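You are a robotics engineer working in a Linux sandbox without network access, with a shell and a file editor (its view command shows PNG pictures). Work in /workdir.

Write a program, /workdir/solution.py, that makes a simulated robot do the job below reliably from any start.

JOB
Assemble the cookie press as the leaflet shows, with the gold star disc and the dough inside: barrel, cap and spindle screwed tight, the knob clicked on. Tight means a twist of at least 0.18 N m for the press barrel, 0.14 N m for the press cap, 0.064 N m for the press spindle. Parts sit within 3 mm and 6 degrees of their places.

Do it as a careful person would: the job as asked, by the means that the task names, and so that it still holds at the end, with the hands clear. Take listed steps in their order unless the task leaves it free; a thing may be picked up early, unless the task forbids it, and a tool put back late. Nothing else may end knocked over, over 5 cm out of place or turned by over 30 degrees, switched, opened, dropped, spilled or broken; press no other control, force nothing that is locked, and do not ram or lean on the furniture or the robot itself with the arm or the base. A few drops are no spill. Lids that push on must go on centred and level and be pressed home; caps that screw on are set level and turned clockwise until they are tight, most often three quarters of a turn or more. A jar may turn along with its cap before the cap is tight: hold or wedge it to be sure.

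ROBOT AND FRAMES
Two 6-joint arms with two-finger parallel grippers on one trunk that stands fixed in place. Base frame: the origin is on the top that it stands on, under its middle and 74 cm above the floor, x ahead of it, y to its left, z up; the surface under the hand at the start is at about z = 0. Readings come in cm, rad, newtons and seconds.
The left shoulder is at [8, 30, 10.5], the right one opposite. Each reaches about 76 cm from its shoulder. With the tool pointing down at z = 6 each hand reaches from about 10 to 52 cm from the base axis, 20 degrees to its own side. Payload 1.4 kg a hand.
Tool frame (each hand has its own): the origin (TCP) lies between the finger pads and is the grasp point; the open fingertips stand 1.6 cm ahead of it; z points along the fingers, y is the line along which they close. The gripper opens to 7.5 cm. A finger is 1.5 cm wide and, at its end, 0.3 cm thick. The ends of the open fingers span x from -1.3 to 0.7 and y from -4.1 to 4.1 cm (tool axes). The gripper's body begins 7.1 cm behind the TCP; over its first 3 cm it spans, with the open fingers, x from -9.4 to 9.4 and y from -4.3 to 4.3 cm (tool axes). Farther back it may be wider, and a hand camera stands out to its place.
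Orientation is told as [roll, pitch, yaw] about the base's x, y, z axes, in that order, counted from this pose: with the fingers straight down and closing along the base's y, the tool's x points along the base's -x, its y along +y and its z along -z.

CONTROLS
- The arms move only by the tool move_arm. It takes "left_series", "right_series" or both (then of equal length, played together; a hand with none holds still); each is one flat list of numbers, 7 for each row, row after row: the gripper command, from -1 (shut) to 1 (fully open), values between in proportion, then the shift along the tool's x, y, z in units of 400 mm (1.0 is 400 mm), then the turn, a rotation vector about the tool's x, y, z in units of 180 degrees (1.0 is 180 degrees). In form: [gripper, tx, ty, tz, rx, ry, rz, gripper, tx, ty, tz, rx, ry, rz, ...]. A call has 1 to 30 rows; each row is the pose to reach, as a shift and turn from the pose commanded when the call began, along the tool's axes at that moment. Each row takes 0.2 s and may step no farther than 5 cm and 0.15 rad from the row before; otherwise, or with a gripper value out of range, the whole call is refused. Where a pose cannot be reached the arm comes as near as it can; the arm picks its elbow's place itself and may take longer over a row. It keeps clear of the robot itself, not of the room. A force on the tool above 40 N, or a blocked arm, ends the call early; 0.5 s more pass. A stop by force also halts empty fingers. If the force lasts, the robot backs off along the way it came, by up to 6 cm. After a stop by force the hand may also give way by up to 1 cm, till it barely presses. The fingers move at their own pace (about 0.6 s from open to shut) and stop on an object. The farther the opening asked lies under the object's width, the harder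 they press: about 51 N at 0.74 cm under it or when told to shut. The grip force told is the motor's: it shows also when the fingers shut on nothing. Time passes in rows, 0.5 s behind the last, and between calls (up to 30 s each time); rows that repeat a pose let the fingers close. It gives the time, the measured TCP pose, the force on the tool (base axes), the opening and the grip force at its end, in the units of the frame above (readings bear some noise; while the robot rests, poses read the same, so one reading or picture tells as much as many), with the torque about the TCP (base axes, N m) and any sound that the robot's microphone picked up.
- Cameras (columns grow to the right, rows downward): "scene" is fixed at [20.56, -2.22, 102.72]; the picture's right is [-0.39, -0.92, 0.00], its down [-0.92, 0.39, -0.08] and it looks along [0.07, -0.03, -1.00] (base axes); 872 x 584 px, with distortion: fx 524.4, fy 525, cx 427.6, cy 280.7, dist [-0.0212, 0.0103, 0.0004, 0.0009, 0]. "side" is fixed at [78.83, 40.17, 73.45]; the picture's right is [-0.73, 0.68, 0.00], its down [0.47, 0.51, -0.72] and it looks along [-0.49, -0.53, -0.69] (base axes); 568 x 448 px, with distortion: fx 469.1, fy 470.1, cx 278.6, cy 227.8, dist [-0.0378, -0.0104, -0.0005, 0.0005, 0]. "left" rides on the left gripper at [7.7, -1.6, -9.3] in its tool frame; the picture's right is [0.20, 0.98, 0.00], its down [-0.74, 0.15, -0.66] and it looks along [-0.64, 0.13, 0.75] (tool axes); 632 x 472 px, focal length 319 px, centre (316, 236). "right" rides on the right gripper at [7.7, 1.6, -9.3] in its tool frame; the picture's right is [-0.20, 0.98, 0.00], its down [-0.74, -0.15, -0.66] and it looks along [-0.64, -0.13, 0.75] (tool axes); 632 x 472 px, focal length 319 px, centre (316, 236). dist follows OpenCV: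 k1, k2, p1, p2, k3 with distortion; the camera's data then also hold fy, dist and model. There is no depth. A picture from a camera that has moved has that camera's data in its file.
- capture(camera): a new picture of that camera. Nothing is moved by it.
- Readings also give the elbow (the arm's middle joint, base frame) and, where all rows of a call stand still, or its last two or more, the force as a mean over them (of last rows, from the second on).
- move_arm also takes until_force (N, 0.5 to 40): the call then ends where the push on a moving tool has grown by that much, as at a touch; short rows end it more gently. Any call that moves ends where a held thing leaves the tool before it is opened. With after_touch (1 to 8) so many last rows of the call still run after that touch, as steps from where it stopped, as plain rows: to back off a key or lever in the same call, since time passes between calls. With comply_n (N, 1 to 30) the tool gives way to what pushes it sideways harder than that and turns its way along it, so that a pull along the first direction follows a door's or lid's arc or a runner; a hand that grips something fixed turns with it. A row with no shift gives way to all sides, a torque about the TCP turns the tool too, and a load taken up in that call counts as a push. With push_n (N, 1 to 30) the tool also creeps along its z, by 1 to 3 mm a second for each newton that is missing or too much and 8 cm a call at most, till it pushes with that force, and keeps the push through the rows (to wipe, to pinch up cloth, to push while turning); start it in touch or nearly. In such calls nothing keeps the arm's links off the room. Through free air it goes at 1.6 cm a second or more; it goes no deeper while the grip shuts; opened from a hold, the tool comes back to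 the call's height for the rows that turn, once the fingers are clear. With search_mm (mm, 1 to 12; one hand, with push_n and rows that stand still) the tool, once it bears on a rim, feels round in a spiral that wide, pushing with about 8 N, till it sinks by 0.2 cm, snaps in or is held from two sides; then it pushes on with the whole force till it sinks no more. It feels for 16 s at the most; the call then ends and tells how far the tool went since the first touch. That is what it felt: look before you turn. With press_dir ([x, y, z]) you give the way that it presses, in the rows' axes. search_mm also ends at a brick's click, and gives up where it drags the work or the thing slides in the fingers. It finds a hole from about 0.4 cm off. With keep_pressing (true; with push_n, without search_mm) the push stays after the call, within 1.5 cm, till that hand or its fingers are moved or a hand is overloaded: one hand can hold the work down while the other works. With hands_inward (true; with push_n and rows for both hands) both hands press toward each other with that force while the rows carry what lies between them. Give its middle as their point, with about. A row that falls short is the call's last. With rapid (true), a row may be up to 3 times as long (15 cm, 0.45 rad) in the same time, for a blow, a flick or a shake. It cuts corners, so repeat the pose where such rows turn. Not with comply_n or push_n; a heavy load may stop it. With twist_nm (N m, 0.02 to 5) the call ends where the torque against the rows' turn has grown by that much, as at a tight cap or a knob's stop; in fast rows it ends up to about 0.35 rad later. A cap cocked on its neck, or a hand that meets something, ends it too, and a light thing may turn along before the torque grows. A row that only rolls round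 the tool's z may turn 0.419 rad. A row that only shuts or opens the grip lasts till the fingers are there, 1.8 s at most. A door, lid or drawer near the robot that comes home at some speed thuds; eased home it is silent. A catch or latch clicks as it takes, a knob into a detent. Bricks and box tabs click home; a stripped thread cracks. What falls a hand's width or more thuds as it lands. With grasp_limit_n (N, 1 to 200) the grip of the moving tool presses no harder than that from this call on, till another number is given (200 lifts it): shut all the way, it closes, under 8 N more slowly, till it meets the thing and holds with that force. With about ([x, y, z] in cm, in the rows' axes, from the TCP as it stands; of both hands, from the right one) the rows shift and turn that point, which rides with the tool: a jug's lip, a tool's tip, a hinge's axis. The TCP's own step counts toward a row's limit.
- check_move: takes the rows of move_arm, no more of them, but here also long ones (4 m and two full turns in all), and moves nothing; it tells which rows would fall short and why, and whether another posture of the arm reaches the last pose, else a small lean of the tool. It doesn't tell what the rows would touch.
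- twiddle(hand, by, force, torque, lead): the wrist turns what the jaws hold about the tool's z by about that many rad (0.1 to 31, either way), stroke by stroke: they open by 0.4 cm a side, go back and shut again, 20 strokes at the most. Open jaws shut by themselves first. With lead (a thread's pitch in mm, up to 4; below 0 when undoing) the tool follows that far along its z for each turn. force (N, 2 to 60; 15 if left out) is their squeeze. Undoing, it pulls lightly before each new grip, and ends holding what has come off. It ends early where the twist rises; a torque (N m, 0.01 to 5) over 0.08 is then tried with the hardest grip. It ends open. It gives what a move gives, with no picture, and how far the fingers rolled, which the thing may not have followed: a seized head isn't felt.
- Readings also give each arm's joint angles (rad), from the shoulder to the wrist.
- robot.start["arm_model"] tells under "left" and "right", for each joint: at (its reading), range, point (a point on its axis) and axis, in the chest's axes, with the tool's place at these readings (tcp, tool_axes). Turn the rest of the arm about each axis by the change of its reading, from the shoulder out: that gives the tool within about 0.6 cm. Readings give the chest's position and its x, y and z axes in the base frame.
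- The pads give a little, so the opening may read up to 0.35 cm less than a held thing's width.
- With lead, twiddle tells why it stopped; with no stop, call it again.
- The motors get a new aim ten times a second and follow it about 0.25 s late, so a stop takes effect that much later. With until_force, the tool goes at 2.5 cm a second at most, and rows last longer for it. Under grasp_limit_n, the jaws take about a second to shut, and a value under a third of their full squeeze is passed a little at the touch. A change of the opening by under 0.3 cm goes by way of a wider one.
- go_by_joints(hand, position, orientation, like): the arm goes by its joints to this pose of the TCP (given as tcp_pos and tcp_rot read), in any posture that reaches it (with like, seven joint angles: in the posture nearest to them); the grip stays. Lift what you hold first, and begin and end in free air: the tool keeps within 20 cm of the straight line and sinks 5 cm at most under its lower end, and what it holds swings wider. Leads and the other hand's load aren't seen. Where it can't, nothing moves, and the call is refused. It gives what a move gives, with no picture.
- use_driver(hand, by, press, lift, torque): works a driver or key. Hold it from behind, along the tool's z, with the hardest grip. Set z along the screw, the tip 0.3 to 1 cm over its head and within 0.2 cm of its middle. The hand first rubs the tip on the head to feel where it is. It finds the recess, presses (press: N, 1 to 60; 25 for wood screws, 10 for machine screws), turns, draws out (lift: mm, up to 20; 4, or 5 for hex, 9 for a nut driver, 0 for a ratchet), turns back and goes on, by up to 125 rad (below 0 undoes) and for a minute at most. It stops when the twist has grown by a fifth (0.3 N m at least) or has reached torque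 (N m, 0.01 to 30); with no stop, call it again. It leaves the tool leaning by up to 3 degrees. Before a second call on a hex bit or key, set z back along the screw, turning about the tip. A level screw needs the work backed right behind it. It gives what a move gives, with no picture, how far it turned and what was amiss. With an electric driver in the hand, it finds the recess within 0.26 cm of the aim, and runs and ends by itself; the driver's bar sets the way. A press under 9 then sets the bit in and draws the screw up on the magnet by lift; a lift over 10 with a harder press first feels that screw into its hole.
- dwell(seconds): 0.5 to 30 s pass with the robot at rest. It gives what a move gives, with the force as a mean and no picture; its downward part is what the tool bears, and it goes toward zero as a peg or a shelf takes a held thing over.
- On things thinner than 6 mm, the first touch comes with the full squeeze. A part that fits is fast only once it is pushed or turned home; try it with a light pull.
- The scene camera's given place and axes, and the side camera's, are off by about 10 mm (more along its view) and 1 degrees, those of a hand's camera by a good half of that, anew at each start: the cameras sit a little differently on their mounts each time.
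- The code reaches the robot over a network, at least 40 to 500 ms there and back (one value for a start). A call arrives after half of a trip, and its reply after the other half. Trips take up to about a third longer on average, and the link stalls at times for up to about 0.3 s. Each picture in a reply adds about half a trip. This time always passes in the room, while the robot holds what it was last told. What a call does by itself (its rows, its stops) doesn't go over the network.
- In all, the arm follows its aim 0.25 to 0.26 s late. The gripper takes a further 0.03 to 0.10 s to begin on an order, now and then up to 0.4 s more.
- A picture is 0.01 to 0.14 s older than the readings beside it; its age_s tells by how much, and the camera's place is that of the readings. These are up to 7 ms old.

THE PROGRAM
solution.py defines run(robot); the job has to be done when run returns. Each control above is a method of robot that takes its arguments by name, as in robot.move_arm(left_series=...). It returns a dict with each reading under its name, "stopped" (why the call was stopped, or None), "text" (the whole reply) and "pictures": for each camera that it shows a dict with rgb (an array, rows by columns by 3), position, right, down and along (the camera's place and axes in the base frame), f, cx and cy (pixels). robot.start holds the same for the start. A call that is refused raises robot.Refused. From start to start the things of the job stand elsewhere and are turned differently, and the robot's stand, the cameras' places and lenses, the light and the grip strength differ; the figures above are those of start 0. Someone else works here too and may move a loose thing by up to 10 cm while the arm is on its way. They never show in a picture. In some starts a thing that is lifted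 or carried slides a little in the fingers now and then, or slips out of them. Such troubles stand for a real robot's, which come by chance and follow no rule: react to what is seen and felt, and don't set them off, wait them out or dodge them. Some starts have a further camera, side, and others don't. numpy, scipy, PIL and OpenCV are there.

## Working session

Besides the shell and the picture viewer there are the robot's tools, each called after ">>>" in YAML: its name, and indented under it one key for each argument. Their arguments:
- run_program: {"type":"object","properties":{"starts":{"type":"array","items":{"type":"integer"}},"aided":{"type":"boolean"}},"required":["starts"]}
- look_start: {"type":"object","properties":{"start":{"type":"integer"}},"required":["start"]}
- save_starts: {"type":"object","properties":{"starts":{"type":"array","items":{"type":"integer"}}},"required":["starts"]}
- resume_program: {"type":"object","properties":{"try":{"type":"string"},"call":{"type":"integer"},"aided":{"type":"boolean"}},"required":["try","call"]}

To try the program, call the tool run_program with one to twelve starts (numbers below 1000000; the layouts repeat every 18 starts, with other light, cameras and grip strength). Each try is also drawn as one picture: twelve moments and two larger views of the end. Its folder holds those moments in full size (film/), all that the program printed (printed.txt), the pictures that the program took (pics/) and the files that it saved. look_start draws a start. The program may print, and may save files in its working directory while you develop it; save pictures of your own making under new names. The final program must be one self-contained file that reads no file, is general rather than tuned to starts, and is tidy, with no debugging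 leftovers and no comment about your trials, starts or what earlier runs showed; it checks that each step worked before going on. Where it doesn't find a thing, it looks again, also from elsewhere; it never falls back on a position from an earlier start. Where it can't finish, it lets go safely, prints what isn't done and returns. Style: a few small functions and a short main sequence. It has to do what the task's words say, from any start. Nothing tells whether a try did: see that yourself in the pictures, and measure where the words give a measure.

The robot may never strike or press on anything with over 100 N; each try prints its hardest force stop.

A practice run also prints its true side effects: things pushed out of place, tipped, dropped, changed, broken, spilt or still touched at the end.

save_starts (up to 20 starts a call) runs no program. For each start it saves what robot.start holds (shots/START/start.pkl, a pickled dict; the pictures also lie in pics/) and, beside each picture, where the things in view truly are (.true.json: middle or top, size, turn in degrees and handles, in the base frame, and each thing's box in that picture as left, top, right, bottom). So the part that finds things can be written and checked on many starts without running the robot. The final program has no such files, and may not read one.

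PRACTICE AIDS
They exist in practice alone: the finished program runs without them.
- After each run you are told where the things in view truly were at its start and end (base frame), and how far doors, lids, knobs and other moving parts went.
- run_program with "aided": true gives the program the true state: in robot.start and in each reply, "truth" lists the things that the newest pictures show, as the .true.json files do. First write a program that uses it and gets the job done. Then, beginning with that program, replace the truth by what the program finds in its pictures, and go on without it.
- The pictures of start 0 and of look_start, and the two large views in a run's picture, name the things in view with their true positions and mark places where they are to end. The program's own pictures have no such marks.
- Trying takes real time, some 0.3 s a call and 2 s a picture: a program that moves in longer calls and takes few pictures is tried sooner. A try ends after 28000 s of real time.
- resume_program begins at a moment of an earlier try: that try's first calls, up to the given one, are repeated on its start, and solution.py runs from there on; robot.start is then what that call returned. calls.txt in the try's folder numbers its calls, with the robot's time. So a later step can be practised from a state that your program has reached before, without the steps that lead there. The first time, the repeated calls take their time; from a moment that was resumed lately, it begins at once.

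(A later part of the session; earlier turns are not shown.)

```bash
cd /workdir; cat src/7_press.py
```

```text
# ---------------------------------------------------------------- building the press

# In the leaflet's order: the heights of a part's underside in the press where it is let go, and where it belongs.
LEVELS = {"disc": (3.85, 1.2), "seal": (3.85, 1.57), "barrel": (2.9, 2), "dough": (7.5, 1.58), "piston": (11.95, 9.6),
          "cap": (12.75, 11.85), "spindle": (14.7, 13.1), "knob": (21.1, 20.5)}
TWISTS = {"barrel": .45, "cap": .35, "spindle": .18}  # well over what counts as tight
PITCHES = {"barrel": .3, "cap": .3, "spindle": .4}
FOOT_HOLD = Grasp(2.4, .8, 6, (70, 75, 80))
SITTING = np.array([.15, .15, .4, .05, .05, .01])


def offset(part, press):
    """How far a part's underside is off the press's axis, at which level it is, and how far it tilts."""
    T = inv(press.world()) @ part.world()
    return norm(T[:2, 3]), T[2, 3], np.arccos(min(T[2, 2], 1))


def look_at_press(bench, part):
    """Views of the top of the press, from both hands where there is room."""
    press = bench.parts["foot"]
    mouth = apply(press.pose(), (press.height + .5) * Z)[0]
    for arm in bench.arms:
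        if arm.parked():
            with contextlib.suppress(Trouble):
                bench.watch(arm, mouth, 1.2 if bench.other(arm).parked() else .5, (part, press))
    views = bench.look(*(arm for arm in bench.arms if not arm.parked()))
    for view in views:
        view.doubt *= 1 if view.camera is part.carrier else 5
    return views


def measure(bench, part):
    """Looks at a part that is held over the press, and gives its offset."""
    press, views = bench.parts["foot"], look_at_press(bench, part)
    press.put(bench.upright(press), STILL)
    if bench.refit(views, part, press) < .2:
        raise Trouble(f"I don't see the {part.name} at the press")
    note('measure', np.array(offset(part, press)))  # DEV
    truth(bench, 'foot', part.name)  # DEV
    return offset(part, press)


def bring(bench, part, goal):
    """Carries a part over the goal, standing it up first where it needs another grip. Gives its spin on the goal."""
    for _ in range(3):
        reached, spin = carry(bench, part, [goal, *(Goal(spot, 2) for spot in bench.free_spots(part))])
        if reached is goal:
            return spin
        set_down(bench, part, reached.pose @ spin)
        bench.take_stock()
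    raise Trouble(f"I can't bring the {part.name} to the press")


def insert(bench, part):
    """Fetches a part, lines it up over the press and lowers it in."""
    press, level = bench.parts["foot"], LEVELS[part.name][0]
    spin = bring(bench, part, Goal(press.pose() @ along(Z, level), press.height + 1.2 - level))
    arm, entry = part.carrier, max(level, press.height - .6)

    def tool(height):
        return press.pose() @ along(Z, height) @ spin @ inv(part.pose())

    measure(bench, part)
    for attempt in range(7):
        arm.settle(tool(press.height + .45), .08)
        if measure(bench, part)[0] < .08 + .025 * attempt:
            if level > press.height:
                return
            lower(arm, tool(entry), 1)
            off, seen, _ = measure(bench, part)
            if seen < entry + .25 and (off < .15 or level < entry):
                return lower(arm, tool(level), 0) if level < entry else None
            arm.glide(along(Z, .8) @ arm.tcp(), .2)
    raise Trouble(f"the {part.name} does not go in")


def check_seat(bench, name, level):
    """Looks whether the part sits in the press, about at this level. If so, it counts as a piece of the press."""
    part, press = bench.parts.setdefault(name, Part(name)), bench.parts["foot"]
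    bench.lost.add(name)
    press.add(name, level)
    try:
        views = look_at_press(bench, part)
        bench.park()
        views += bench.look(bench.fixed[0])
        bench.refit(views, press)
    finally:
        press.remove(name)
    part.put(press.pose() @ along(Z, level), SITTING)
    adjust(views, [part, press])
    off, seen, tilt = offset(part, press)
    note('seat', name, np.array([off, seen, tilt]), np.array([view.merit(part, [press]) for view in views]))  # DEV
    truth(bench, 'foot', part.name)  # DEV
    if max(view.merit(part, [press]) for view in views) < .33:
        raise Trouble(f"I don't see the {name} in the press")
    start, seat = LEVELS[name]
    if off > .45 or tilt > .1 or not seat - .35 < seen < (start if name in TWISTS else seat) + .35:
        raise Trouble(f"the {name} does not sit right")
    bench.lost.remove(name)
    del bench.parts[name]
    press.add(name, level if abs(seen - level) < .35 else seen)


def plan_stroke(bench, press, name):
    """The arm, and the longest run of tool poses round a piece of the press that it can follow."""
    grasp, plans = GRASPS[name][0], []
    for arm, lean in itertools.product(bench.arms, (0, 10, 20, 30, 40, 50)):
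        tool = along(Z, press.levels[name]) @ tools(grasp, lean)
        cost = grasp_costs(bench, arm, press, press.pose(), tool, grasp.width, [bench.other(arm)])
        good = np.tile((cost < 3) & (arm.solve(press.pose() @ tool)[:, 3] < HIGHEST[3] - .1), 2)
        for first in np.flatnonzero(good[:len(tool)]):
            if (count := np.argmin(np.r_[good[first:], False])) > 4:
                plans.append(Plan(lean / 8 - count, arm, grasp, np.roll(tool, -first, 0)[:count]))
    return cheapest(plans)


def stroke(bench, press, plan, steps, push, **stop):
    """Grips anew and turns by up to so many of the plan's steps, pushing along the press. Tells if it got through."""
    arm, axis = plan.arm, -press.pose()[:3, 2]
    arm.grip(gape(plan.grasp.width))
    reached = norm(unpose(inv(arm.tcp()) @ press.pose() @ plan.tool)[:, 3:], axis=1).argmin()
    arm.move(arm.rows(press.pose() @ plan.tool[reached::-1]))
    bench.refit(bench.look(arm), press)
    arm.settle(press.pose() @ plan.tool[0], .2)
    arm.grip(0, 200 if stop else 40)
    if not -.45 < arm.read("width") - plan.grasp.width < .2:
        raise Trouble("the fingers missed the part to be turned")
    angles = np.arange(0, np.pi / 18 * min(steps, len(plan.tool) - 1), .025 if stop else .087)
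    poses = press.pose() @ about(Z, -angles) @ plan.tool[0]
    arm.move(arm.rows(poses[[0, 0, 0]], np.outer([.3, .6, 1], push * axis)))
    through = arm.play(arm.rows(poses, push * axis, hum=0 if stop else 1.3), **stop)
    if not through and "torque grew" not in bench.link.reading["text"]:
        raise Trouble("the turning hand was stopped")
    note('stroke', -arm.read("wrist_torque") @ axis, 'F', arm.read("wrist_force"), 'off', arm.tcp()[:3, 3] - poses[-1, :3, 3], 'turned', norm(unpose(inv(poses[0]) @ arm.tcp())[3:]), 'w', arm.read("width"))  # DEV
    arm.move(arm.rows(arm.tcp()[None]))
    truth(bench, 'foot', *list(press.levels)[-2:])  # DEV
    return through


def run_down(bench, name):
    """Screws a piece down its thread, pushing so that the press stays put on the table."""
    press, seat = bench.parts["foot"], LEVELS[name][1]
    if not (plan := plan_stroke(bench, press, name)).arm:
        raise Trouble(f"there is no room to turn the {name}")
    close_on(bench, press, plan._replace(tool=plan.tool[0]), 20)
    first, sink = press.levels[name], PITCHES[name] / len(AROUND)
    steps = round((first - seat) / sink) + 1
    for done in range(0, steps, len(plan.tool) - 1):
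        press.add(name, first - done * sink)
        stroke(bench, press, plan._replace(tool=along(Z, -done * sink) @ plan.tool), steps - done, 12)
    let_go(plan.arm)


def plan_tightening(bench, press, name):
    """A hold on the foot for one hand, a short stroke for the other, and the moves that tip the press on its edge.

    Standing upright, it leaves no room for both hands."""
    grasp, plans = GRASPS[name][0], [(NO_PLAN, None, None)]
    tool = along(Z, LEVELS[name][1]) @ np.array([tools(grasp, lean) for lean in (0, 10, 20, 30)])
    holds = np.concatenate([tools(FOOT_HOLD, lean) for lean in FOOT_HOLD.leans])
    runs = (np.arange(len(AROUND))[:, None] + np.arange(7)) % len(AROUND)
    for (arm, helper), angle in itertools.product(itertools.permutations(bench.arms), (.26, .38)):
        away = unit((press.pose() - helper.foot)[:3, 3] * [1, 1, 0])
        edge = press.pose()[:3, 3] + press.radius * away
        tip = pose(edge, np.outer(np.linspace(0, angle, 8), np.cross(Z, away))) @ pose(-edge)
        tipped = tip[-1] @ press.pose()
        holding = grasp_costs(bench, helper, press, tipped, holds, FOOT_HOLD.width, [arm]) + angle * press.height / 3
        upright = bench.cost(arm, press.pose() @ tool, gape(grasp.width), (press, helper))
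        for i in best(holding, 24)[::2]:
            with helper.supposed_at(tipped @ holds[i]):
                cost = np.maximum(upright, bench.cost(arm, tipped @ tool, gape(grasp.width), [press]))
            cost = holding[i] + cost[:, runs].max(2) + norm(tool[..., :2, 2], axis=2)
            lean, first = np.unravel_index(cost.argmin(), cost.shape)
            plans.append((Plan(cost.min(), helper, FOOT_HOLD, holds[i]), Plan(0, arm, grasp, tool[lean, runs[first]]), tip))
    return min(plans, key=lambda plan: plan[0].cost)


def tighten(bench, name):
    """One hand holds the press while the other turns a piece till it is tight."""
    press = bench.parts["foot"]
    hold, plan, tip = plan_tightening(bench, press, name)
    if not hold.arm:
        raise Trouble("there is no room for both hands at the press")
    close_on(bench, press, plan._replace(tool=plan.tool[0]), 30)
    plan.arm.move(plan.arm.rows(tip @ plan.arm.tcp(), -1.5 * Z))
    press.put(tip[-1] @ press.pose(), LOOSE / 5)
    try:
        close_on(bench, press, hold, 200)
        if all(stroke(bench, press, plan, 6, 2, twist_nm=TWISTS[name]) for _ in range(12)):
            raise Trouble(f"the {name} does not get tight")
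    finally:
        plan.arm.grip(0, 30)
        let_go(hold.arm)
        bench.travel(hold.arm, PARK)
        plan.arm.move(plan.arm.rows(inv(tip) @ plan.arm.tcp(), -1.5 * Z))
        press.put(inv(tip[-1]) @ press.pose(), STILL)
        let_go(plan.arm)


def click_on(bench, arm):
    """Presses the knob down, ever harder, till it is heard to snap on."""
    T = arm.tcp()
    for force in range(6, 31, 6):
        arm.move(arm.rows(np.array([T] * 6), -force * Z))
        note('press', force, arm.read('wrist_force'), arm.tcp()[:3, 3] - T[:3, 3])  # DEV
        if "snap" in str(bench.link.reading.get("heard")):
            break
    arm.glide(arm.tcp())


def mount(bench, name):
    """Adds a part to the press, or goes on with that from where it got to."""
    press, (start, seat) = bench.parts["foot"], LEVELS[name]
    press.put(bench.upright(press), STILL)
    if name not in press.levels:
        part = bench.parts[name]
        if part.carrier or name not in bench.lost and offset(part, press)[0] > 2:
            insert(bench, part)
            if name == "knob":
                click_on(bench, part.carrier)
            let_go(part.carrier)
        check_seat(bench, name, start if name in TWISTS else seat)
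    if name in TWISTS and press.levels[name] > seat:
        save(bench, name + '_on')  # DEV
        run_down(bench, name)
        check_seat(bench, name, seat)
    if press.levels[name] > seat:
        raise Trouble(f"the {name} is not all the way down")
    if name in TWISTS:
        save(bench, name + '_down')  # DEV
        tighten(bench, name)


def persist(bench, name):
    """Does the step for this part, taking stock first, and anew after each mishap. Tells whether it worked."""
    for _ in range(4):
        try:
            free_hands(bench)
            bench.take_stock()
            save(bench, name + str(_))  # DEV
            if "foot" in bench.lost:
                raise Trouble("I can't find the foot ring")
            put_handy(bench, bench.parts["foot"]) if name == "foot" else mount(bench, name)
            return True
        except Trouble as trouble:
            print(f"At the {name}: {trouble}.")
            note('TROUBLE', name, trouble)  # DEV
    return False


def run(robot):
    bench, steps = Bench(robot), ["foot", *LEVELS]
    bench.survey()
    while steps and persist(bench, steps[0]):
        steps.pop(0)
    print("Not done: " + ", ".join(steps) if steps else "The cookie press is assembled.")
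```

```bash
cd /workdir; cat src/4_vision.py
```

```text
# ---------------------------------------------------------------- seeing

RNG = np.random.default_rng(0)
# Mean and width of each colour's brightness, redness and yellowness, as logarithms against the board's wood.
TINT_AXES = np.array([(.5, 1, 0), (.5, -1, 1), (0, 0, -1)], "f4")
TINTS = np.array([[(-.6, .7, -.2), (.55, .33, .25)], [(.4, -.1, .3), (.4, .2, .45)], [(-.42, -.5, -.65), (.4, .22, .2)],
                  [(.3, -.23, -.32), (.45, .08, .1)], [(.15, -.04, .19), (.35, .09, .12)],
                  [(-1.1, -.18, -.3), (.45, .18, .2)], [(0, 0, 0), (.3, .08, .13)]], "f4")


class View:
    """A picture, with how the arms stood when it was taken. Pixels are complex numbers."""

    def __init__(self, picture, camera, arms):
        self.lens, self.camera = picture, camera
        self.stance = {arm: (arm.joints(), arm.read("width")) for arm in arms}
        self.error, self.doubt = np.zeros(6), np.repeat([.03, .0015], 3) if camera in arms else FIXED
        self.rgb = cv2.GaussianBlur(picture["rgb"].astype("f4"), (0, 0), .7)
        self.cover()

    def sees(self, carrier):
        """From the tool frame of a carrier, or from the base frame, to the camera's frame."""
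        T = carrier.tcp(self.stance[carrier][0]) if carrier else pose()
        if self.camera not in self.stance:
            return inv(self.camera.pose()) @ T
        if carrier is self.camera:
            return inv(carrier.eye())
        return inv(self.camera.tcp(self.stance[self.camera][0]) @ nudge(self.error) @ self.camera.eye()) @ T

    def pixels(self, points):
        k1, k2, p1, p2, k3 = map(float, self.lens.get("dist", np.zeros(5)))
        u = (points[..., 0] + 1j * points[..., 1]) / np.maximum(points[..., 2], 1e-3)
        r = np.minimum(abs(u) ** 2, 2)
        u = u * (1 + r * (k1 + r * (k2 + r * k3)) + 2 * (r < 2) * (p2 * u.real + p1 * u.imag)) + r * complex(p2, p1)
        return (u.real * self.lens["f"] + self.lens["cx"] - .5
                + 1j * (u.imag * self.lens.get("fy", self.lens["f"]) + self.lens["cy"] - .5))

    def index(self, pixels):
        rows, columns = self.free.shape
        return np.clip(pixels.imag + .5, 0, rows - 1).astype(int), np.clip(pixels.real + .5, 0, columns - 1).astype(int)

    def cover(self):
        """Marks what the arms and the picture's border leave free."""
        self.free = np.pad(np.ones(np.subtract(self.rgb.shape[:2], 6), "u1"), 3)
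        for arm, (q, opening) in self.stance.items():
            for piece in arm.pieces(q, opening)[slice(2, 7) if arm is self.camera else slice(None)]:
                self.hide(apply(self.sees(arm) @ inv(arm.tcp(q)), piece))

    def hide(self, points):
        """Takes a convex thing, given in the camera's frame, out of what is free."""
        if len(u := self.pixels(points[points[:, 2] > 2])):
            rim = cv2.convexHull(np.c_[u.real, u.imag].astype("i4"))
            self.free = cv2.polylines(cv2.fillConvexPoly(self.free.copy(), rim, 0), [rim], True, 0, 4)

    def outline(self, T, points, tangents):
        """Pixels and normals of edge points."""
        u = self.pixels(apply(T, points))
        run = self.pixels(apply(T, points + .01 * tangents)) - u
        return u, 1j * run / (abs(run) + 1e-12)

    def looks(self, thing, others=()):
        """The thing's looks from here, without what other things hide."""
        sees = {carrier: self.sees(carrier) for carrier in {t.carrier for t in (thing, *others)}}
        T = sees[thing.carrier] @ thing.pose()
        points, tangents, face, colours = thing.looks(inv(T)[:3, 3])
        spots = apply(T, np.r_[points, face])
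        shown = spots[:, 2] > 2
        for other in others:
            if isinstance(other, Part) and other is not thing:
                S = inv(sees[other.carrier] @ other.pose())
                rays = unit(spots) @ S[:3, :3].T
                near = norm(np.cross(rays, other.middle - S[:3, 3]), axis=1) < other.size
                if near.any():
                    shown[near] &= other.hit(S[:3, 3], rays[near])[0] > norm(spots[near], axis=1)
        edge, flat = np.split(shown, [len(points)])
        return points[edge], tangents[edge], face[flat], colours[flat]

    @functools.lru_cache(20)
    def layer(self, blur):
        """Bytes for each pixel: its likeness to each colour, and its edge (at twice the angle, to lose the sign)."""
        if blur:
            return np.array([cv2.GaussianBlur(plane, (0, 0), blur) for plane in self.layer(0)])
        slope = sum((cv2.Sobel(plane, -1, 1, 0) + 1j * cv2.Sobel(plane, -1, 0, 1)) ** 2 for plane in cv2.split(self.rgb))
        edge = slope / (abs(slope) + 50 ** 2)
        tint = np.log((self.rgb + 3) / self.camera.wood) @ TINT_AXES
        likeness = [np.exp((tint - mean) ** 2 @ (-.5 / width ** 2)) for mean, width in TINTS]
        busy, x, y = (cv2.GaussianBlur(plane, (0, 0), 2) for plane in (abs(edge), edge.real, edge.imag))
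        rough = np.minimum(3 * (busy - np.hypot(x, y)), 1)
        return np.array([np.uint8(128.5 + 127 * plane) for plane in (*likeness, rough, edge.real, edge.imag)])

    def sample(self, blur, plane, at):
        return (self.layer(blur)[(plane, *at)] - np.float32(128)) / 127

    def merit(self, thing, others=(), T=None, blur=0, count=400):
        """How well the picture bears out a thing where it is, or at each of the poses T in the camera's frame."""
        here, free = self.sees(thing.carrier) @ thing.pose(), self.free | isinstance(thing, Fingers)
        looks = self.looks(thing, others)
        if min(map(len, looks)) < 8:
            return 0
        points, tangents, face, colours = (a[::len(a) // count + 1] for a in looks)
        edge, face = (self.pixels(apply(np.float32(here if T is None else T), np.float32(a))) for a in (points, face))
        at, run = self.index(edge), self.outline(here, points, tangents)[1] ** 2
        lines = self.sample(blur, -2, at) * run.real + self.sample(blur, -1, at) * run.imag
        lines = (lines * (1 + blur / 3) - .1) * free[at]
        middle = face.mean(-1, keepdims=True)
        around = middle + 1.3 * abs(face - middle).max(-1, keepdims=True) * np.exp(2.4j * np.arange(len(colours)))
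        at = self.index(face)
        contrast = (self.sample(blur, colours, at) - self.sample(blur, colours, self.index(around))) * free[at]
        return lines.mean(-1) + np.average(contrast, -1, (colours != STEEL) + .01)

    def shows(self, part):
        """What share of the part is in sight."""
        ball = grid(*[[-.5, 0, .5]] * 3).T * [part.radius, part.radius, part.height] + part.middle
        return self.free[self.index(self.pixels(apply(self.sees(part.carrier) @ part.pose(), ball)))].mean()

    def offsets(self, u, normals, width):
        """How far along each normal the likeliest edge lies, and how clear it is."""
        s = np.arange(-int(2.5 * width + 2), int(2.5 * width + 2) + .1, .5)
        probe = (u[:, None] + s * normals[:, None]).astype("c8")
        line = cv2.remap(self.rgb, probe.real, probe.imag, cv2.INTER_LINEAR, borderMode=cv2.BORDER_REPLICATE)
        slope = cv2.blur(norm(line[:, 2:] - line[:, :-2], axis=2), (3, 1))
        a, b, c, s = slope[:, :-2], slope[:, 1:-1], slope[:, 2:], s[2:-2]
        merit = (b >= a) * (b > c) * b / (b + 10) * np.exp(-s ** 2 / 2 / width ** 2)
        best = np.arange(len(u)), merit.argmax(1)
        offset = s[best[1]] + np.clip((a - c) / (a - 2 * b + c - 1e-6), -1, 1)[best] / 4
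        return offset, (merit[best] > 0) * b[best] ** 2 / (b[best] ** 2 + 7 ** 2) / (1 + (offset / (.6 * width)) ** 2)

    def agreement(self, thing, others=()):
        """What share of the thing's edges in sight lie right on edges in the picture."""
        u, normals = self.outline(self.sees(thing.carrier) @ thing.pose(), *self.looks(thing, others)[:2])
        shown = self.free[self.index(u)] > 0
        return self.offsets(u[shown], normals[shown], 1.5)[1].sum() / (shown.sum() + 5) if shown.any() else 0


def varied(owner, changes, measure):
    """What measure() gives for each of these changes to the owner's error."""
    error = owner.error
    owner.error = error + changes
    result = np.broadcast_to(measure(), (len(changes), 4, 4))
    owner.error = error
    return result


def search(views, things, owner, spread, others=(), count=400):
    """Tries changes to the owner's error at random, ever finer, and keeps the one at which the things match best."""
    start, best = owner.error, np.zeros((1, len(spread)))
    for scale in 1.3 * .6 ** np.arange(12):
        tries = np.r_[best, RNG.choice(best, count if len(best) > 1 else 4 * count)]
        tries[len(best):] += scale * RNG.normal(size=tries[len(best):].shape)
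        seen = {(v, t): varied(owner, (tries - best[0]) @ spread, lambda: v.sees(t.carrier) @ t.pose())
                for v in views for t in things}
        sweep = np.median([unit(apply(T, t.middle)).std(0).max() * v.lens["f"] for (v, t), T in seen.items()])
        blur = 2 ** int(np.log2(np.clip(sweep / 2, 1, 8)))
        merit = sum(v.merit(t, others, T, blur, 70) for (v, t), T in seen.items()) - .003 * (tries ** 2).sum(1)
        best = tries[np.argsort(-merit)[:8]]
        owner.error = start + best[0] @ spread
        if sweep < 2.5:
            break


def adjust(views, things, cameras=(), others=(), widths=(4, 3, 2, 1.5, 1, 1)):
    """Least squares: moves the things and cameras till the things' edges lie on those in the pictures."""
    owners = [*views, *things, *cameras]
    doubt = np.concatenate([owner.doubt for owner in owners])
    slots = dict(zip(owners, np.split(np.arange(len(doubt)), np.cumsum([len(owner.doubt) for owner in owners]))))
    looks = {}
    for step, width in enumerate(widths):
        H, g = np.eye(len(doubt)), -np.concatenate([owner.error for owner in owners]) / doubt
        places = {t: (t.pose(), varied(t, 1e-3 * np.diag(t.doubt), t.pose)) for t in things}
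        for view, carrier in itertools.product(views, {thing.carrier for thing in things}):
            movers = [view] + [view.camera] * (view.camera in cameras)
            C = view.sees(carrier)
            moved = np.concatenate([varied(m, 1e-3 * np.diag(m.doubt), lambda: view.sees(carrier)) for m in movers])
            for thing in things:
                fingers = isinstance(thing, Fingers)
                if thing.carrier is not carrier or fingers and carrier is not view.camera:
                    continue
                if step % 3 == 0:
                    looks[view, thing] = view.looks(thing, [*things, *others])[:2]
                place, shifted = places[thing]
                u, normals = view.outline(C @ place, *looks[view, thing])
                shown = (view.free[view.index(u)] > 0) | fingers
                if shown.any():
                    points, u, normals = looks[view, thing][0][shown], u[shown], normals[shown]
                    offset, weight = view.offsets(u, normals, width)
                    weight *= min(2 * weight.mean(), 1) ** 2
                    J = ((view.pixels(apply(np.r_[moved @ place, C @ shifted], points)) - u) / normals).real / 1e-3
                    k = np.concatenate([slots[owner] for owner in (*movers, thing)])
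                    H[np.ix_(k, k)] += J * weight @ J.T / width ** 2
                    g[k] += J * weight @ offset / width ** 2
        change = np.linalg.solve(H, g) * doubt
        for owner in owners:
            owner.error = owner.error + change[slots[owner]]
    for owner in (*things, *cameras):
        owner.spread = np.linalg.cholesky(inv(H)[np.ix_(slots[owner], slots[owner])]).T * owner.doubt


def certainty(part, views, others=()):
    """The part's mean match in the views that show it."""
    views = [view for view in views if view.shows(part)]
    return sum(view.merit(part, others) for view in views) / max(sum(view.shows(part) for view in views), .7)


def sightings(part, view, board, perch, tilts):
    """Copies of the part at the places where it most likely rests."""
    busy = cv2.blur(norm(view.layer(1)[-2:] / 128 - 1, axis=0) ** 2 * view.free, (41, 41)) * view.free
    found = {}
    for x, y in grid([20, 37, 54], np.arange(-33, 40, 17)).T:
        spots = grid(x + np.arange(-8.5, 8.5, .4), y + np.arange(-8.5, 8.5, .4), [perch]).T
        spots[:, 2] += BOARD[2] * (board.beyond(spots) < 0)
        spots = pose(spots[busy[view.index(view.pixels(apply(view.sees(None), spots + part.middle)))] > .006])
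        for tilt in np.radians(tilts if len(spots) else []):
            for T in about(Z, np.arange(0, .1 + 6.1 * (0 < tilt < 3), .25)) @ about(Y, tilt) @ pose(-part.middle):
                guess, T = copy.copy(part), along(Z, -part.lowest(T)) @ T
                guess.put(pose([x, y, 0]) @ T, RESTING)
                merit = view.merit(guess, T=view.sees(None) @ spots @ T, blur=2, count=60)
                guess.place = spots[np.argmax(merit)] @ T
                if np.max(merit) > found.get((x, y, tilt), [0])[0]:
                    found[x, y, tilt] = np.max(merit), guess
    found = sorted(found.values(), key=lambda f: -f[0])[:3 * len(tilts)]
    return [guess for merit, guess in found if merit > .6 * found[0][0]]


def leanings(part, view, board):
    """The ways in which a part seen near the board's rim may rest: beside it, on it, or leaning down from it."""
    if not board.at_rim(part):
        return [part]
    centre = part.centre()
    rim = np.cross(Z, unit(board.beyond(centre + .01 * np.eye(3)) - board.beyond(centre)))
    ray = inv(view.sees(None))[:3, 3] - centre
    guesses = [copy.copy(part) for _ in range(4)]
    for guess, lean, level in zip(guesses, (0, 0, .2, .45), (0, BOARD[2], 0, 0)):
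        T = pose(centre, lean * rim) @ pose(-centre) @ part.pose()
        guess.put(along(ray / ray[2], level - part.lowest(T)) @ T, LOOSE / [1, 1, 2, 2, 2, 1] if lean else RESTING)
    return guesses


def find(part, views, board, others, perch, tilts):
    """The best guess at a part that the first view suggests and all views bear out, and how certain it is."""
    first = copy.copy(views[0])
    for other in others:
        first.hide(apply(first.sees(other.carrier) @ other.pose(), first.looks(other)[0]))
    ranked = [(0, part)]
    for guess in [g for seen in sightings(part, first, board, perch, tilts) for g in leanings(seen, first, board)]:
        near = sorted(views[1:], key=lambda v: norm(apply(v.sees(None), guess.centre())) / (v.shows(guess) + .01))
        search([first, *near[:2]], [guess], guess, np.diag(guess.doubt * .4), others, 150)
        adjust([first, *near[:6]], [guess], others=others, widths=(3, 2, 1))
        if all(other.gap(guess.centre()) > .5 for other in others):
            ranked.append((certainty(guess, [first, *near[:6]], others) - .06 * (guess.doubt is not RESTING), guess))
    find.ranked = ranked  # DEV
    return max(ranked, key=lambda r: r[0])


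def learn_wood(camera, views, board):
    """Colours are judged against the board's, as this camera sees it."""
    spots = [(view, view.index(view.pixels(apply(view.sees(None) @ board.pose(), view.looks(board)[2]))))
             for view in views if view.camera is camera]
    camera.wood = np.median(np.vstack([view.rgb[at][view.free[at] > 0] for view, at in spots]), 0)
    View.layer.cache_clear()


def landmarks(views, board):
    """Finds the board in the first view, and the parts that this view alone shows plainly."""
    search(views[:1], [board], board, np.diag([5, 4, 0, 0, 0, .08]))
    for camera in {view.camera for view in views}:
        learn_wood(camera, views, board)
    adjust(views[:1], [board])
    marks = []
    for name in list(TILTS)[:7]:
        merit, part = find(Part(name), views[:1], board, marks, Part(name).perch(), TILTS[name][0])
        marks += [part] * int(merit > .7)
    return marks


def calibrate(views, board, marks):
    """Finds the true places of cameras and arms, taking in one view after the other. Gives the views that fit."""
    for mark in marks:
        mark.put(mark.pose(), LOOSE * [2, 2, 1, 1, 1, 1] if board.at_rim(mark) else RESTING * [2, 2, 9, 1, 1, 1])
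    things, cameras, used = [board, *marks], [views[0].camera], views[:1]
    for view in sorted(views[1:], key=lambda view: -sum(map(view.shows, marks))):
        camera, view.error = view.camera, np.zeros(6)
        new = camera not in cameras
        cameras += [camera] * new
        if isinstance(camera, Arm):
            if new:
                things.append(Fingers(pose(), FIXED, camera))
                own, camera.error = [v for v in views if v.camera is camera][:3], 0 * camera.error
                search(own, things[-1:], camera, np.diag(camera.doubt)[18:])
                adjust(own, things[-1:], [camera])
            swung = varied(camera, camera.spread, lambda: inv(view.sees(None)))
            spread = unpose(camera.eye() @ view.sees(None) @ swung @ inv(camera.eye()))
            view.cover()
            search([view], [board, *marks], view, np.r_[spread, np.eye(3, 6) * (1 if new else .1)])
        else:
            search([view], [board, *marks], camera, np.diag(camera.doubt))
        used.append(view)
        adjust(used, things, cameras, widths=(4, 2.5, 1.5))
        if norm(view.error / view.doubt) > 6:
            used.pop()
            adjust(used, things, cameras, widths=(4, 2.5, 1.5))
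    for view in used:
        view.cover()
    return used
```

```bash
cd /workdir; cat src/5_bench.py; cat dev/m6.py dev/build.py dev/n.sh dev/st.py dev/sub.py dev/tr.py dev/mont.py
```

```text
# ---------------------------------------------------------------- knowing the bench

# Postures of the right arm, high over the bench and unlike each other, from which its camera looks around.
OUTLOOKS = np.array([[.1, -.1, -.1, 0, .5, 1.1], [.15, -.9, .4, -.2, .4, .7], [.1, 0, 0, -.3, .7, -1.2],
                     [.5, .4, -.9, .1, .1, -1.9], [1, .1, -.4, .1, -.3, -.7], [1.4, .3, -.4, .1, -.6, 1.6],
                     [1.3, -.2, .2, -.7, -.7, 1.6], [.3, -.2, .2, -.8, .6, 1.9]])
MARGINS = [.4, .8, .1, .1, .4, .4, .6, 1, 1.5, 2, 2, .3]  # around each of the arm's pieces, and around its load
TABLE_END = 42.5                                          # from the board's middle to the wall
STILL = np.array([.3, .3, .05, .004, .004, .05])
HELD = np.array([.4, .04, .4, .02, .15, .02])


class Bench:
    """Where everything is, and how the arms get about between it."""

    def __init__(self, robot):
        self.link, self.board = Link(robot), Board()
        self.arms = [Arm(self.link, "right"), Arm(self.link, "left")]
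        self.fixed = []
        for name in ("scene", "side"):
            if name in robot.start["pictures"]:
                self.fixed.append(Thing(told_pose(robot.start["pictures"][name]), np.repeat([1.3, .017], 3)))
                self.fixed[-1].name = name
        self.parts, self.lost, self.fittings = {name: Part(name) for name in TILTS}, set(TILTS), []

    def other(self, arm):
        return self.arms[arm is self.arms[0]]

    def look(self, *cameras):
        self.link.do("dwell", seconds=.5)
        views = []
        for camera in cameras:
            picture = self.link.robot.capture(camera=camera.name)["pictures"][camera.name]
            if camera in self.arms and camera.mount is None:
                camera.mount = inv(camera.read_pose()) @ told_pose(picture)
            views.append(View(picture, camera, self.arms))
        return views

    def survey(self):
        """Lifts the arms clear and looks all around."""
        for arm in self.arms:
            arm.renew_aim()
            x, y, _ = chain(arm.aim)[-1][:3, 3]
            arm.move(route([arm.aim, *joint_angles(pose([(x, y, 14), (x, y, 18)], [0 * Y, -.2 * Y]) @ DOWN), PARK]))
        views = self.look(*self.fixed)
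        for arm in self.arms:
            for q in OUTLOOKS * arm.mirror:
                arm.move(route([arm.aim, (arm.aim + q) / 2 - [0, .05, .1, 0, 0, 0], q]))
                views += self.look(arm)
            arm.move(route([arm.aim, PARK]))
        self.learn(views)

    def learn(self, views):
        """Finds the errors of arms and cameras, and the parts."""
        self.fixed[0].wood = np.float32([150, 110, 75])
        views = calibrate(views, self.board, landmarks(views, self.board))
        self.seek(views, 1)
        things = [self.board, *self.obstacles(), *(Fingers(pose(), FIXED, arm) for arm in self.arms)]
        adjust(views, things, self.fixed + self.arms, widths=(3, 2, 1.5, 1, 1, 1))
        note('learned', len(views), np.array([np.mean([v.agreement(t, things) for t in self.obstacles() if v.shows(t) > .9] + [v.agreement(self.board, things)]) for v in views]))  # DEV
        self.fittings = [Part(name, self.board.pose() @ pose([x, y, BOARD[2]])) for name, x, y in FITTINGS]

    def seek(self, views, breadth):
        """Looks for the lost parts in the first view, resting in their usual ways or, with breadth 2, in any."""
        for name in sorted(self.lost, key=list(TILTS).index):
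            part, known = self.parts[name], [p for n, p in self.parts.items() if n not in self.lost]
            merit, guess = max((find(part, views, self.board, known, perch, sum(TILTS[name][:breadth], []))
                                for perch in {part.perch(), part.perch() * (breadth == 1)}), key=lambda f: f[0])
            note('seek', name, merit, guess.centre(), guess.pose()[:3, 2])  # DEV
            if merit > (.68 if name in ("spindle", "knob") else .48):
                part.put(guess.pose(), guess.doubt)
                self.lost.remove(name)

    def park(self):
        """Takes the arms out of the way, first the one that has less far to go."""
        for arm in sorted(self.arms, key=lambda arm: norm(arm.joints() - PARK)):
            self.travel(arm, PARK)

    def take_stock(self):
        """Checks where the parts are, and looks for those that have moved."""
        self.park()
        for arm in self.arms:
            arm.renew_aim()
        views = self.look(*self.fixed)
        for name, part in self.parts.items():
            if not part.carrier and views[0].shows(part) > .7 and self.refit(views, copy.copy(part)) < .35:
                self.lost.add(name)
        for outlooks in OUTLOOKS[3:5], OUTLOOKS[:2]:
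            if self.lost:
                for arm in self.arms:
                    for q in outlooks * arm.mirror:
                        if not arm.held and self.clearance(arm, q[None], 7.5) > 2:
                            self.travel(arm, q)
                            views += self.look(arm)
                    self.travel(arm, PARK)
                self.seek(views, 2)
        for first in range(1, len(views)):
            self.seek(views[first:] + views[:first], 2)

    def refit(self, views, *parts):
        """Corrects the poses of parts that are about where they were thought to be. Gives the least certainty."""
        before, others = [part.pose() for part in parts], [p for n, p in self.parts.items() if n not in self.lost]
        others = [other for other in others if other.name not in [part.name for part in parts]] + list(parts)
        fits = []
        for breadth in 0, .5, 1, 3:
            for view in views:
                view.error = np.zeros(6)
            for part, T in zip(parts, before):
                own = part.carrier in [view.camera for view in views]
                aslant = part.carrier or self.board.at_rim(part) or .1 < norm(T[:2, 2]) < .95
                part.put(T, HELD if own else LOOSE / 5 if aslant else STILL, part.carrier)
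                if breadth:
                    search(views, [part], part, np.diag(breadth * part.doubt), others, 150)
            adjust(views, parts, others=others)
            fits.append((np.mean([view.agreement(part, others) for view in views for part in parts]) - .02 * breadth,
                         min(certainty(part, views, others) for part in parts), [part.pose() for part in parts]))
            shifted = max(norm(part.error[:3]) for part in parts) > .17
            if max(fit[0] for fit in fits) > (.4 if breadth == 1 else .63 if shifted else .5):
                break
        note('fits', np.array([fit[:2] for fit in fits]).ravel(), level=1 + (views[0].camera in self.fixed))  # DEV
        _, merit, after = max(fits, key=lambda fit: fit[0] + fit[1] / 2)
        for part, T, S in zip(parts, before, after):
            part.put(aligned(pose(S[:3, 3] - T[:3, 3]) @ T, S[:3, 2]), part.doubt, part.carrier)
        return merit

    def upright(self, part):
        """The pose in which the part would stand where it is."""
        return pose([*part.pose()[:2, 3], BOARD[2] * (self.board.beyond(part.centre())[0] < 0)])

    def room(self, points, obstacles):
        """How far the points are from table, board, wall, leaflet, camera pole and the obstacles."""
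        x, y, z = np.moveaxis(apply(inv(self.board.pose()), points), -1, 0)
        room = np.min([z, np.maximum(self.board.beyond(points), z - BOARD[2]), y + TABLE_END,
                       .8 * (BOARD[0] + 1.5 - x) + .45 * z, norm(points[..., :2], axis=-1) - 5.5], 0)
        for thing in obstacles:
            near = norm(points - thing.centre(), axis=-1) < thing.size + 8
            if near.any():
                room[near] = np.minimum(room[near], thing.gap(points[near]))
        return room

    def obstacles(self, *ignored):
        return [part for part in (*self.parts.values(), *self.fittings)
                if part not in ignored and part.name not in self.lost]

    def clearance(self, arm, q, opening, ignored=()):
        """How much room the arm has to spare in each of these postures."""
        other, frames, pieces = self.other(arm), arm.frames(q), arm.pieces(q, opening)
        if arm.held and arm.held not in ignored:
            pieces.append(apply(frames[5] @ arm.held.pose(), arm.held.skin()))
        obstacles = self.obstacles(arm.held, *ignored) + ([] if other in ignored else other.lumps())
        room = self.room(np.hstack(pieces), obstacles)
        room -= np.repeat(MARGINS[:len(pieces)], [piece.shape[1] for piece in pieces])
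        hand, own = np.hstack(pieces[:8] + pieces[11:]), []
        for frame, length, radius in (frames[0] @ along(X, -1.5), 10.5, 6.5), (frames[1], 26.4, 5.5):
            p = apply(inv(frame), hand)
            own.append(norm(p - np.clip(p * Z, -length, 0), axis=2).min(1) - radius)
        return np.min([room.min(1), *own], 0)

    def cost(self, arm, poses, opening, ignored=()):
        """How awkward each tool pose is: infinite where it is out of reach or too close to something."""
        q, room = arm.solve(poses), np.zeros(poses.shape[:-2])
        if (reached := slack(q) > 0).any():
            room[reached] = self.clearance(arm, q[reached], opening, ignored)
        return np.where(room > 0, 2 * np.exp(-abs(room) / .8) + 5 * np.exp(-abs(slack(q)) / .07), np.inf)

    def travel(self, arm, *goals):
        """Takes the arm to the first of these sets of joint angles to which there is a way."""
        if goals and abs(goals[0] - arm.joints()).max() < .025:
            return
        for goal in goals:
            if way := self.way(arm, goal):
                return arm.move(route([arm.aim, *way + arm.bias]))
        raise Trouble(f"the {arm.name} arm has no clear way")

    def way(self, arm, goal):
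        """The corners of the shortest clear way to these joint angles that it finds, if any."""
        ends, opening = np.array([arm.joints(), np.clip(goal, LOWEST, HIGHEST)]), arm.read("width")
        spots, spare = arm.tcp(ends)[:, None, :3, 3], self.clearance(arm, ends, opening)[:, None]

        def stops(q):
            raised = arm.solve(along(Z, np.array([0, 3, 7, 12, 18])) @ arm.tcp(q))
            tucked = q + (PARK - q) * [0, 1, 1, 1, 1, 0] * np.c_[[.25, .6, 1]]
            found = np.r_[raised[raised[:, 2] > LOWEST[2]], tucked, np.r_[tucked, tucked] + RNG.normal(0, .25, (6, 6))]
            return map(tuple, np.clip(found, LOWEST, HIGHEST))

        @functools.cache
        def width(a, b):
            """The least room on the way from a to b, apart from what the two ends force on it."""
            q = route(np.array([a, b]), 2, .15)
            room = self.clearance(arm, q, opening)
            return room[room < (spare + .3 * norm(arm.tcp(q)[:, :3, 3] - spots, axis=2)).min(0) - .2].min(initial=9)

        ways = sorted(itertools.product([tuple(ends[0])], stops(ends[0]), stops(ends[1]), [tuple(ends[1])]),
                      key=lambda way: norm(np.diff(way, axis=0) * [3, 3, 3, 2, 2, 1], axis=1).sum())
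        for wanted, way in itertools.product((2.5, 1, min(.2, spare.min() - .1)), ways):
            if all(width(way[i], way[i + 1]) > wanted for i in (0, 2, 1)):
                return way[1:]

    def watch(self, arm, point, wanted, ignored=()):
        """Brings the hand's camera to look down at a point at about the wanted slope, across the other hand's view."""
        other = self.other(arm)
        bearing, slope, away, roll, aside = RNG.uniform([0, .15, 18, 0, -.4], [6.3, 1.4, 33, 6.3, .4], (25000, 5)).T
        rays = pose(point) @ about(Z, bearing) @ about(Y, slope + np.pi / 2)
        poses = rays @ along(Z, -away) @ about(Z, roll) @ about(X, -.25) @ about(Y, aside) @ inv(arm.eye())
        across = abs(np.cross(rays[:, :3, 2], unit(point - (other.tcp() @ other.eye())[:3, 3]))[:, 2])
        q = arm.solve(poses)
        wish = away / 12 + abs(aside) - 2 * across * (wanted < 1) + 2 * abs(slope - wanted) + norm(q - PARK, axis=1) / 4
        goals, obstacles = [], self.obstacles(*ignored) + other.lumps()
        for few in np.array_split(best(np.where(slack(q) > .15, wish, np.inf), 4000), 20):
            if len(goals) < 8:
                few = few[self.room(apply(rays[few], np.outer(-np.arange(5, 19), Z)), obstacles).min(1) > 1.5]
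                goals.extend(q[few][self.cost(arm, poses[few], 7.5) < .6])
        self.travel(arm, *goals[::len(goals) // 10 + 1])
        if arm.opening < 7.5:
            arm.grip(7.5)

    def free_spots(self, part):
        """Upright poses for the part on the bare table or board, handy for both arms, the best first."""
        spots = grid(np.arange(15, 40), np.arange(-20, 21), [5]).T
        rim = self.board.beyond(spots)
        space = np.min([thing.gap(spots - 2.5 * Z) - thing.height / 4 for thing in self.obstacles(part)], 0)
        cost = 6 * np.exp((part.radius - space) / 3.5) + norm((spots[:, :2] - [24, -3]) / [8, 8], axis=1) ** 2
        cost += sum(np.exp(10 - norm(spots - arm.foot[:3, 3], axis=1) / 2.3) for arm in self.arms)
        cost[(abs(rim) < part.radius + 1.5) | (space < part.radius)] = np.inf
        spots[:, 2], found = BOARD[2] * (rim < 0), []
        while len(found) < 5 and cost.min() < np.inf:
            found.append(pose(spots[cost.argmin()]))
            cost[norm(spots - found[-1][:3, 3], axis=1) < 5] = np.inf
        return found
def main(robot):
    b=begin(robot);steps=['foot',*LEVELS];steps=steps[steps.index(FIRST):]
    while steps and persist(b,steps[0]):steps.pop(0)
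    free_hands(b);b.take_stock();truth(b,*TILTS);print('left:',steps)
"""build.py main.py [state.pkl]: dev solution with hooks (+ stored surveys, or a state to resume from); build.py final"""
import re,glob,sys,pickle,zlib,base64,numpy as np
src=''.join(open(f).read() for f in sorted(glob.glob('/workdir/src/[0-9]*.py')))
if sys.argv[1]=='final':out=''.join(l for l in src.splitlines(True) if '# DEV' not in l)
else:
    S={}
    if len(sys.argv)>2 and sys.argv[2]!='fresh':S['resume']=pickle.load(open(sys.argv[2],'rb'));print('resume at call',S['resume']['n'])
    elif len(sys.argv)==2:
        for f in sorted(glob.glob('/workdir/runs/*/state_survey.pkl')):
            st=pickle.load(open(f,'rb'))
            for d in st['arms']:d.pop('spread',0)
            S[tuple(np.round(st['fixed'][0]['place'][:3,3],1))]=st
    out=src.replace('def run(robot)','def real_run(robot)')+open('/workdir/dev/hooks.py').read()+open(sys.argv[1]).read()+f"\nFIRST={(re.findall('state_([a-z]+)',sys.argv[-1]) or ['foot'])[0]!r}\nSTATES={base64.b64encode(zlib.compress(pickle.dumps(S)))!r}\n"
compile(out,'solution.py','exec');open('/workdir/solution.py','w').write(out)
#!/bin/bash
# n.sh run [pattern]: condensed notes
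grep -v -E "^  " /workdir/runs/$1/notes.txt | grep -E "${2:-TROUBLE|SAVED|seat|TRUE|stroke|press |ODD|STALLED|close_on|measure|Error}" | sed 's/\] ax \[[^]]*\]/]/g;s/  */ /g' | cut -c1-${3:-170}
exec(open('/workdir/dev/base.py').read())
_h=open('/workdir/dev/hooks.py').read();exec(_h[_h.index('def restore'):_h.index('def begin')])
def state(f):
    st=pickle.load(open(f if f.endswith('pkl') else f'/workdir/runs/{f}.pkl','rb'));return restore(FakeRobot(st['reading']),st)
def mkviews(b,vs):
    keep=b.link.reading;views=[]
    for c,lens,r,d in vs:
        b.link.reading=r;v=View({**lens,'rgb':cv2.imdecode(lens['rgb'],1)},next(x for x in b.arms+b.fixed if x.name==c),b.arms);v.doubt=d;views.append(v)
    b.link.reading=keep;return views
def case(f):
    st,vs,ps,k=pickle.load(open(f,'rb'));b=restore(FakeRobot(st['reading']),st);parts=[b.parts[p['name']] for p in ps]
    for p,d in zip(parts,ps):p.put(d['place'],d['doubt'],d['carrier'] and b.arms[d['carrier']=='left']);p.error=d['error']
    return b,mkviews(b,vs),parts,k
def sub(p,*pairs):
    import glob
    p=glob.glob(f'/workdir/src/{p}*.py')[0] if isinstance(p,int) else p;s=open(p).read()
    for a,b in zip(pairs[::2],pairs[1::2]):
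        assert a in s,a
        s=s.replace(a,b)
    open(p,'w').write(s)
def between(p,a,b,new):
    import glob
    p=glob.glob(f'/workdir/src/{p}*.py')[0] if isinstance(p,int) else p;s=open(p).read()
    i=s.index(a);j=s.index(b,i) if b else len(s)
    open(p,'w').write(s[:i]+new+s[j:])
"""tr.py run state from to : calibrated tcp per call"""
exec(open('/workdir/dev/st.py').read())
run=sys.argv[1];b=state(sorted(glob.glob(f'/workdir/runs/{run}/state_*.pkl'))[0] if sys.argv[2]=='-' else sys.argv[2])
for n,c,k,r in pickle.load(open(f'/workdir/runs/{run}/log.pkl','rb')):
    if int(sys.argv[3])<=n<=int(sys.argv[4]) and c!='dwell':
        b.link.reading=r;a=b.arms['left_series' in k or k.get('hand')=='left'];T=a.tcp()
        print(n,a.name[0],len(k.get(a.name+'_series',[]))//7,T[:3,3],T[:3,2],'q',a.joints(),'w',a.read('width'),'F',a.read('wrist_force'),'T',a.read('wrist_torque'),(r['stopped'] or '')[:70])
import sys,cv2,numpy as np,glob,os
def mont(ims,out,cols=3,scale=1.0,labels=None):
    h=max(i.shape[0] for i in ims);w=max(i.shape[1] for i in ims);T=[]
    for k,i in enumerate(ims):
        t=np.zeros((h,w,3),np.uint8);t[:i.shape[0],:i.shape[1]]=i
        t=cv2.resize(t,None,fx=scale,fy=scale,interpolation=cv2.INTER_AREA if scale<1 else cv2.INTER_CUBIC)
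        if labels: cv2.putText(t,str(labels[k]),(3,13),0,0.45,(0,0,0),3);cv2.putText(t,str(labels[k]),(3,13),0,0.45,(0,255,0),1)
        T.append(t)
    while len(T)%cols:T.append(T[0]*0)
    cv2.imwrite(out,np.vstack([np.hstack(T[i:i+cols]) for i in range(0,len(T),cols)]))
if __name__=='__main__':
    fs=sys.argv[3:]
    mont([cv2.imread(f) for f in fs],'/workdir/v/m.png',int(sys.argv[1]),float(sys.argv[2]),[os.path.basename(f)[:-4] for f in fs])
```

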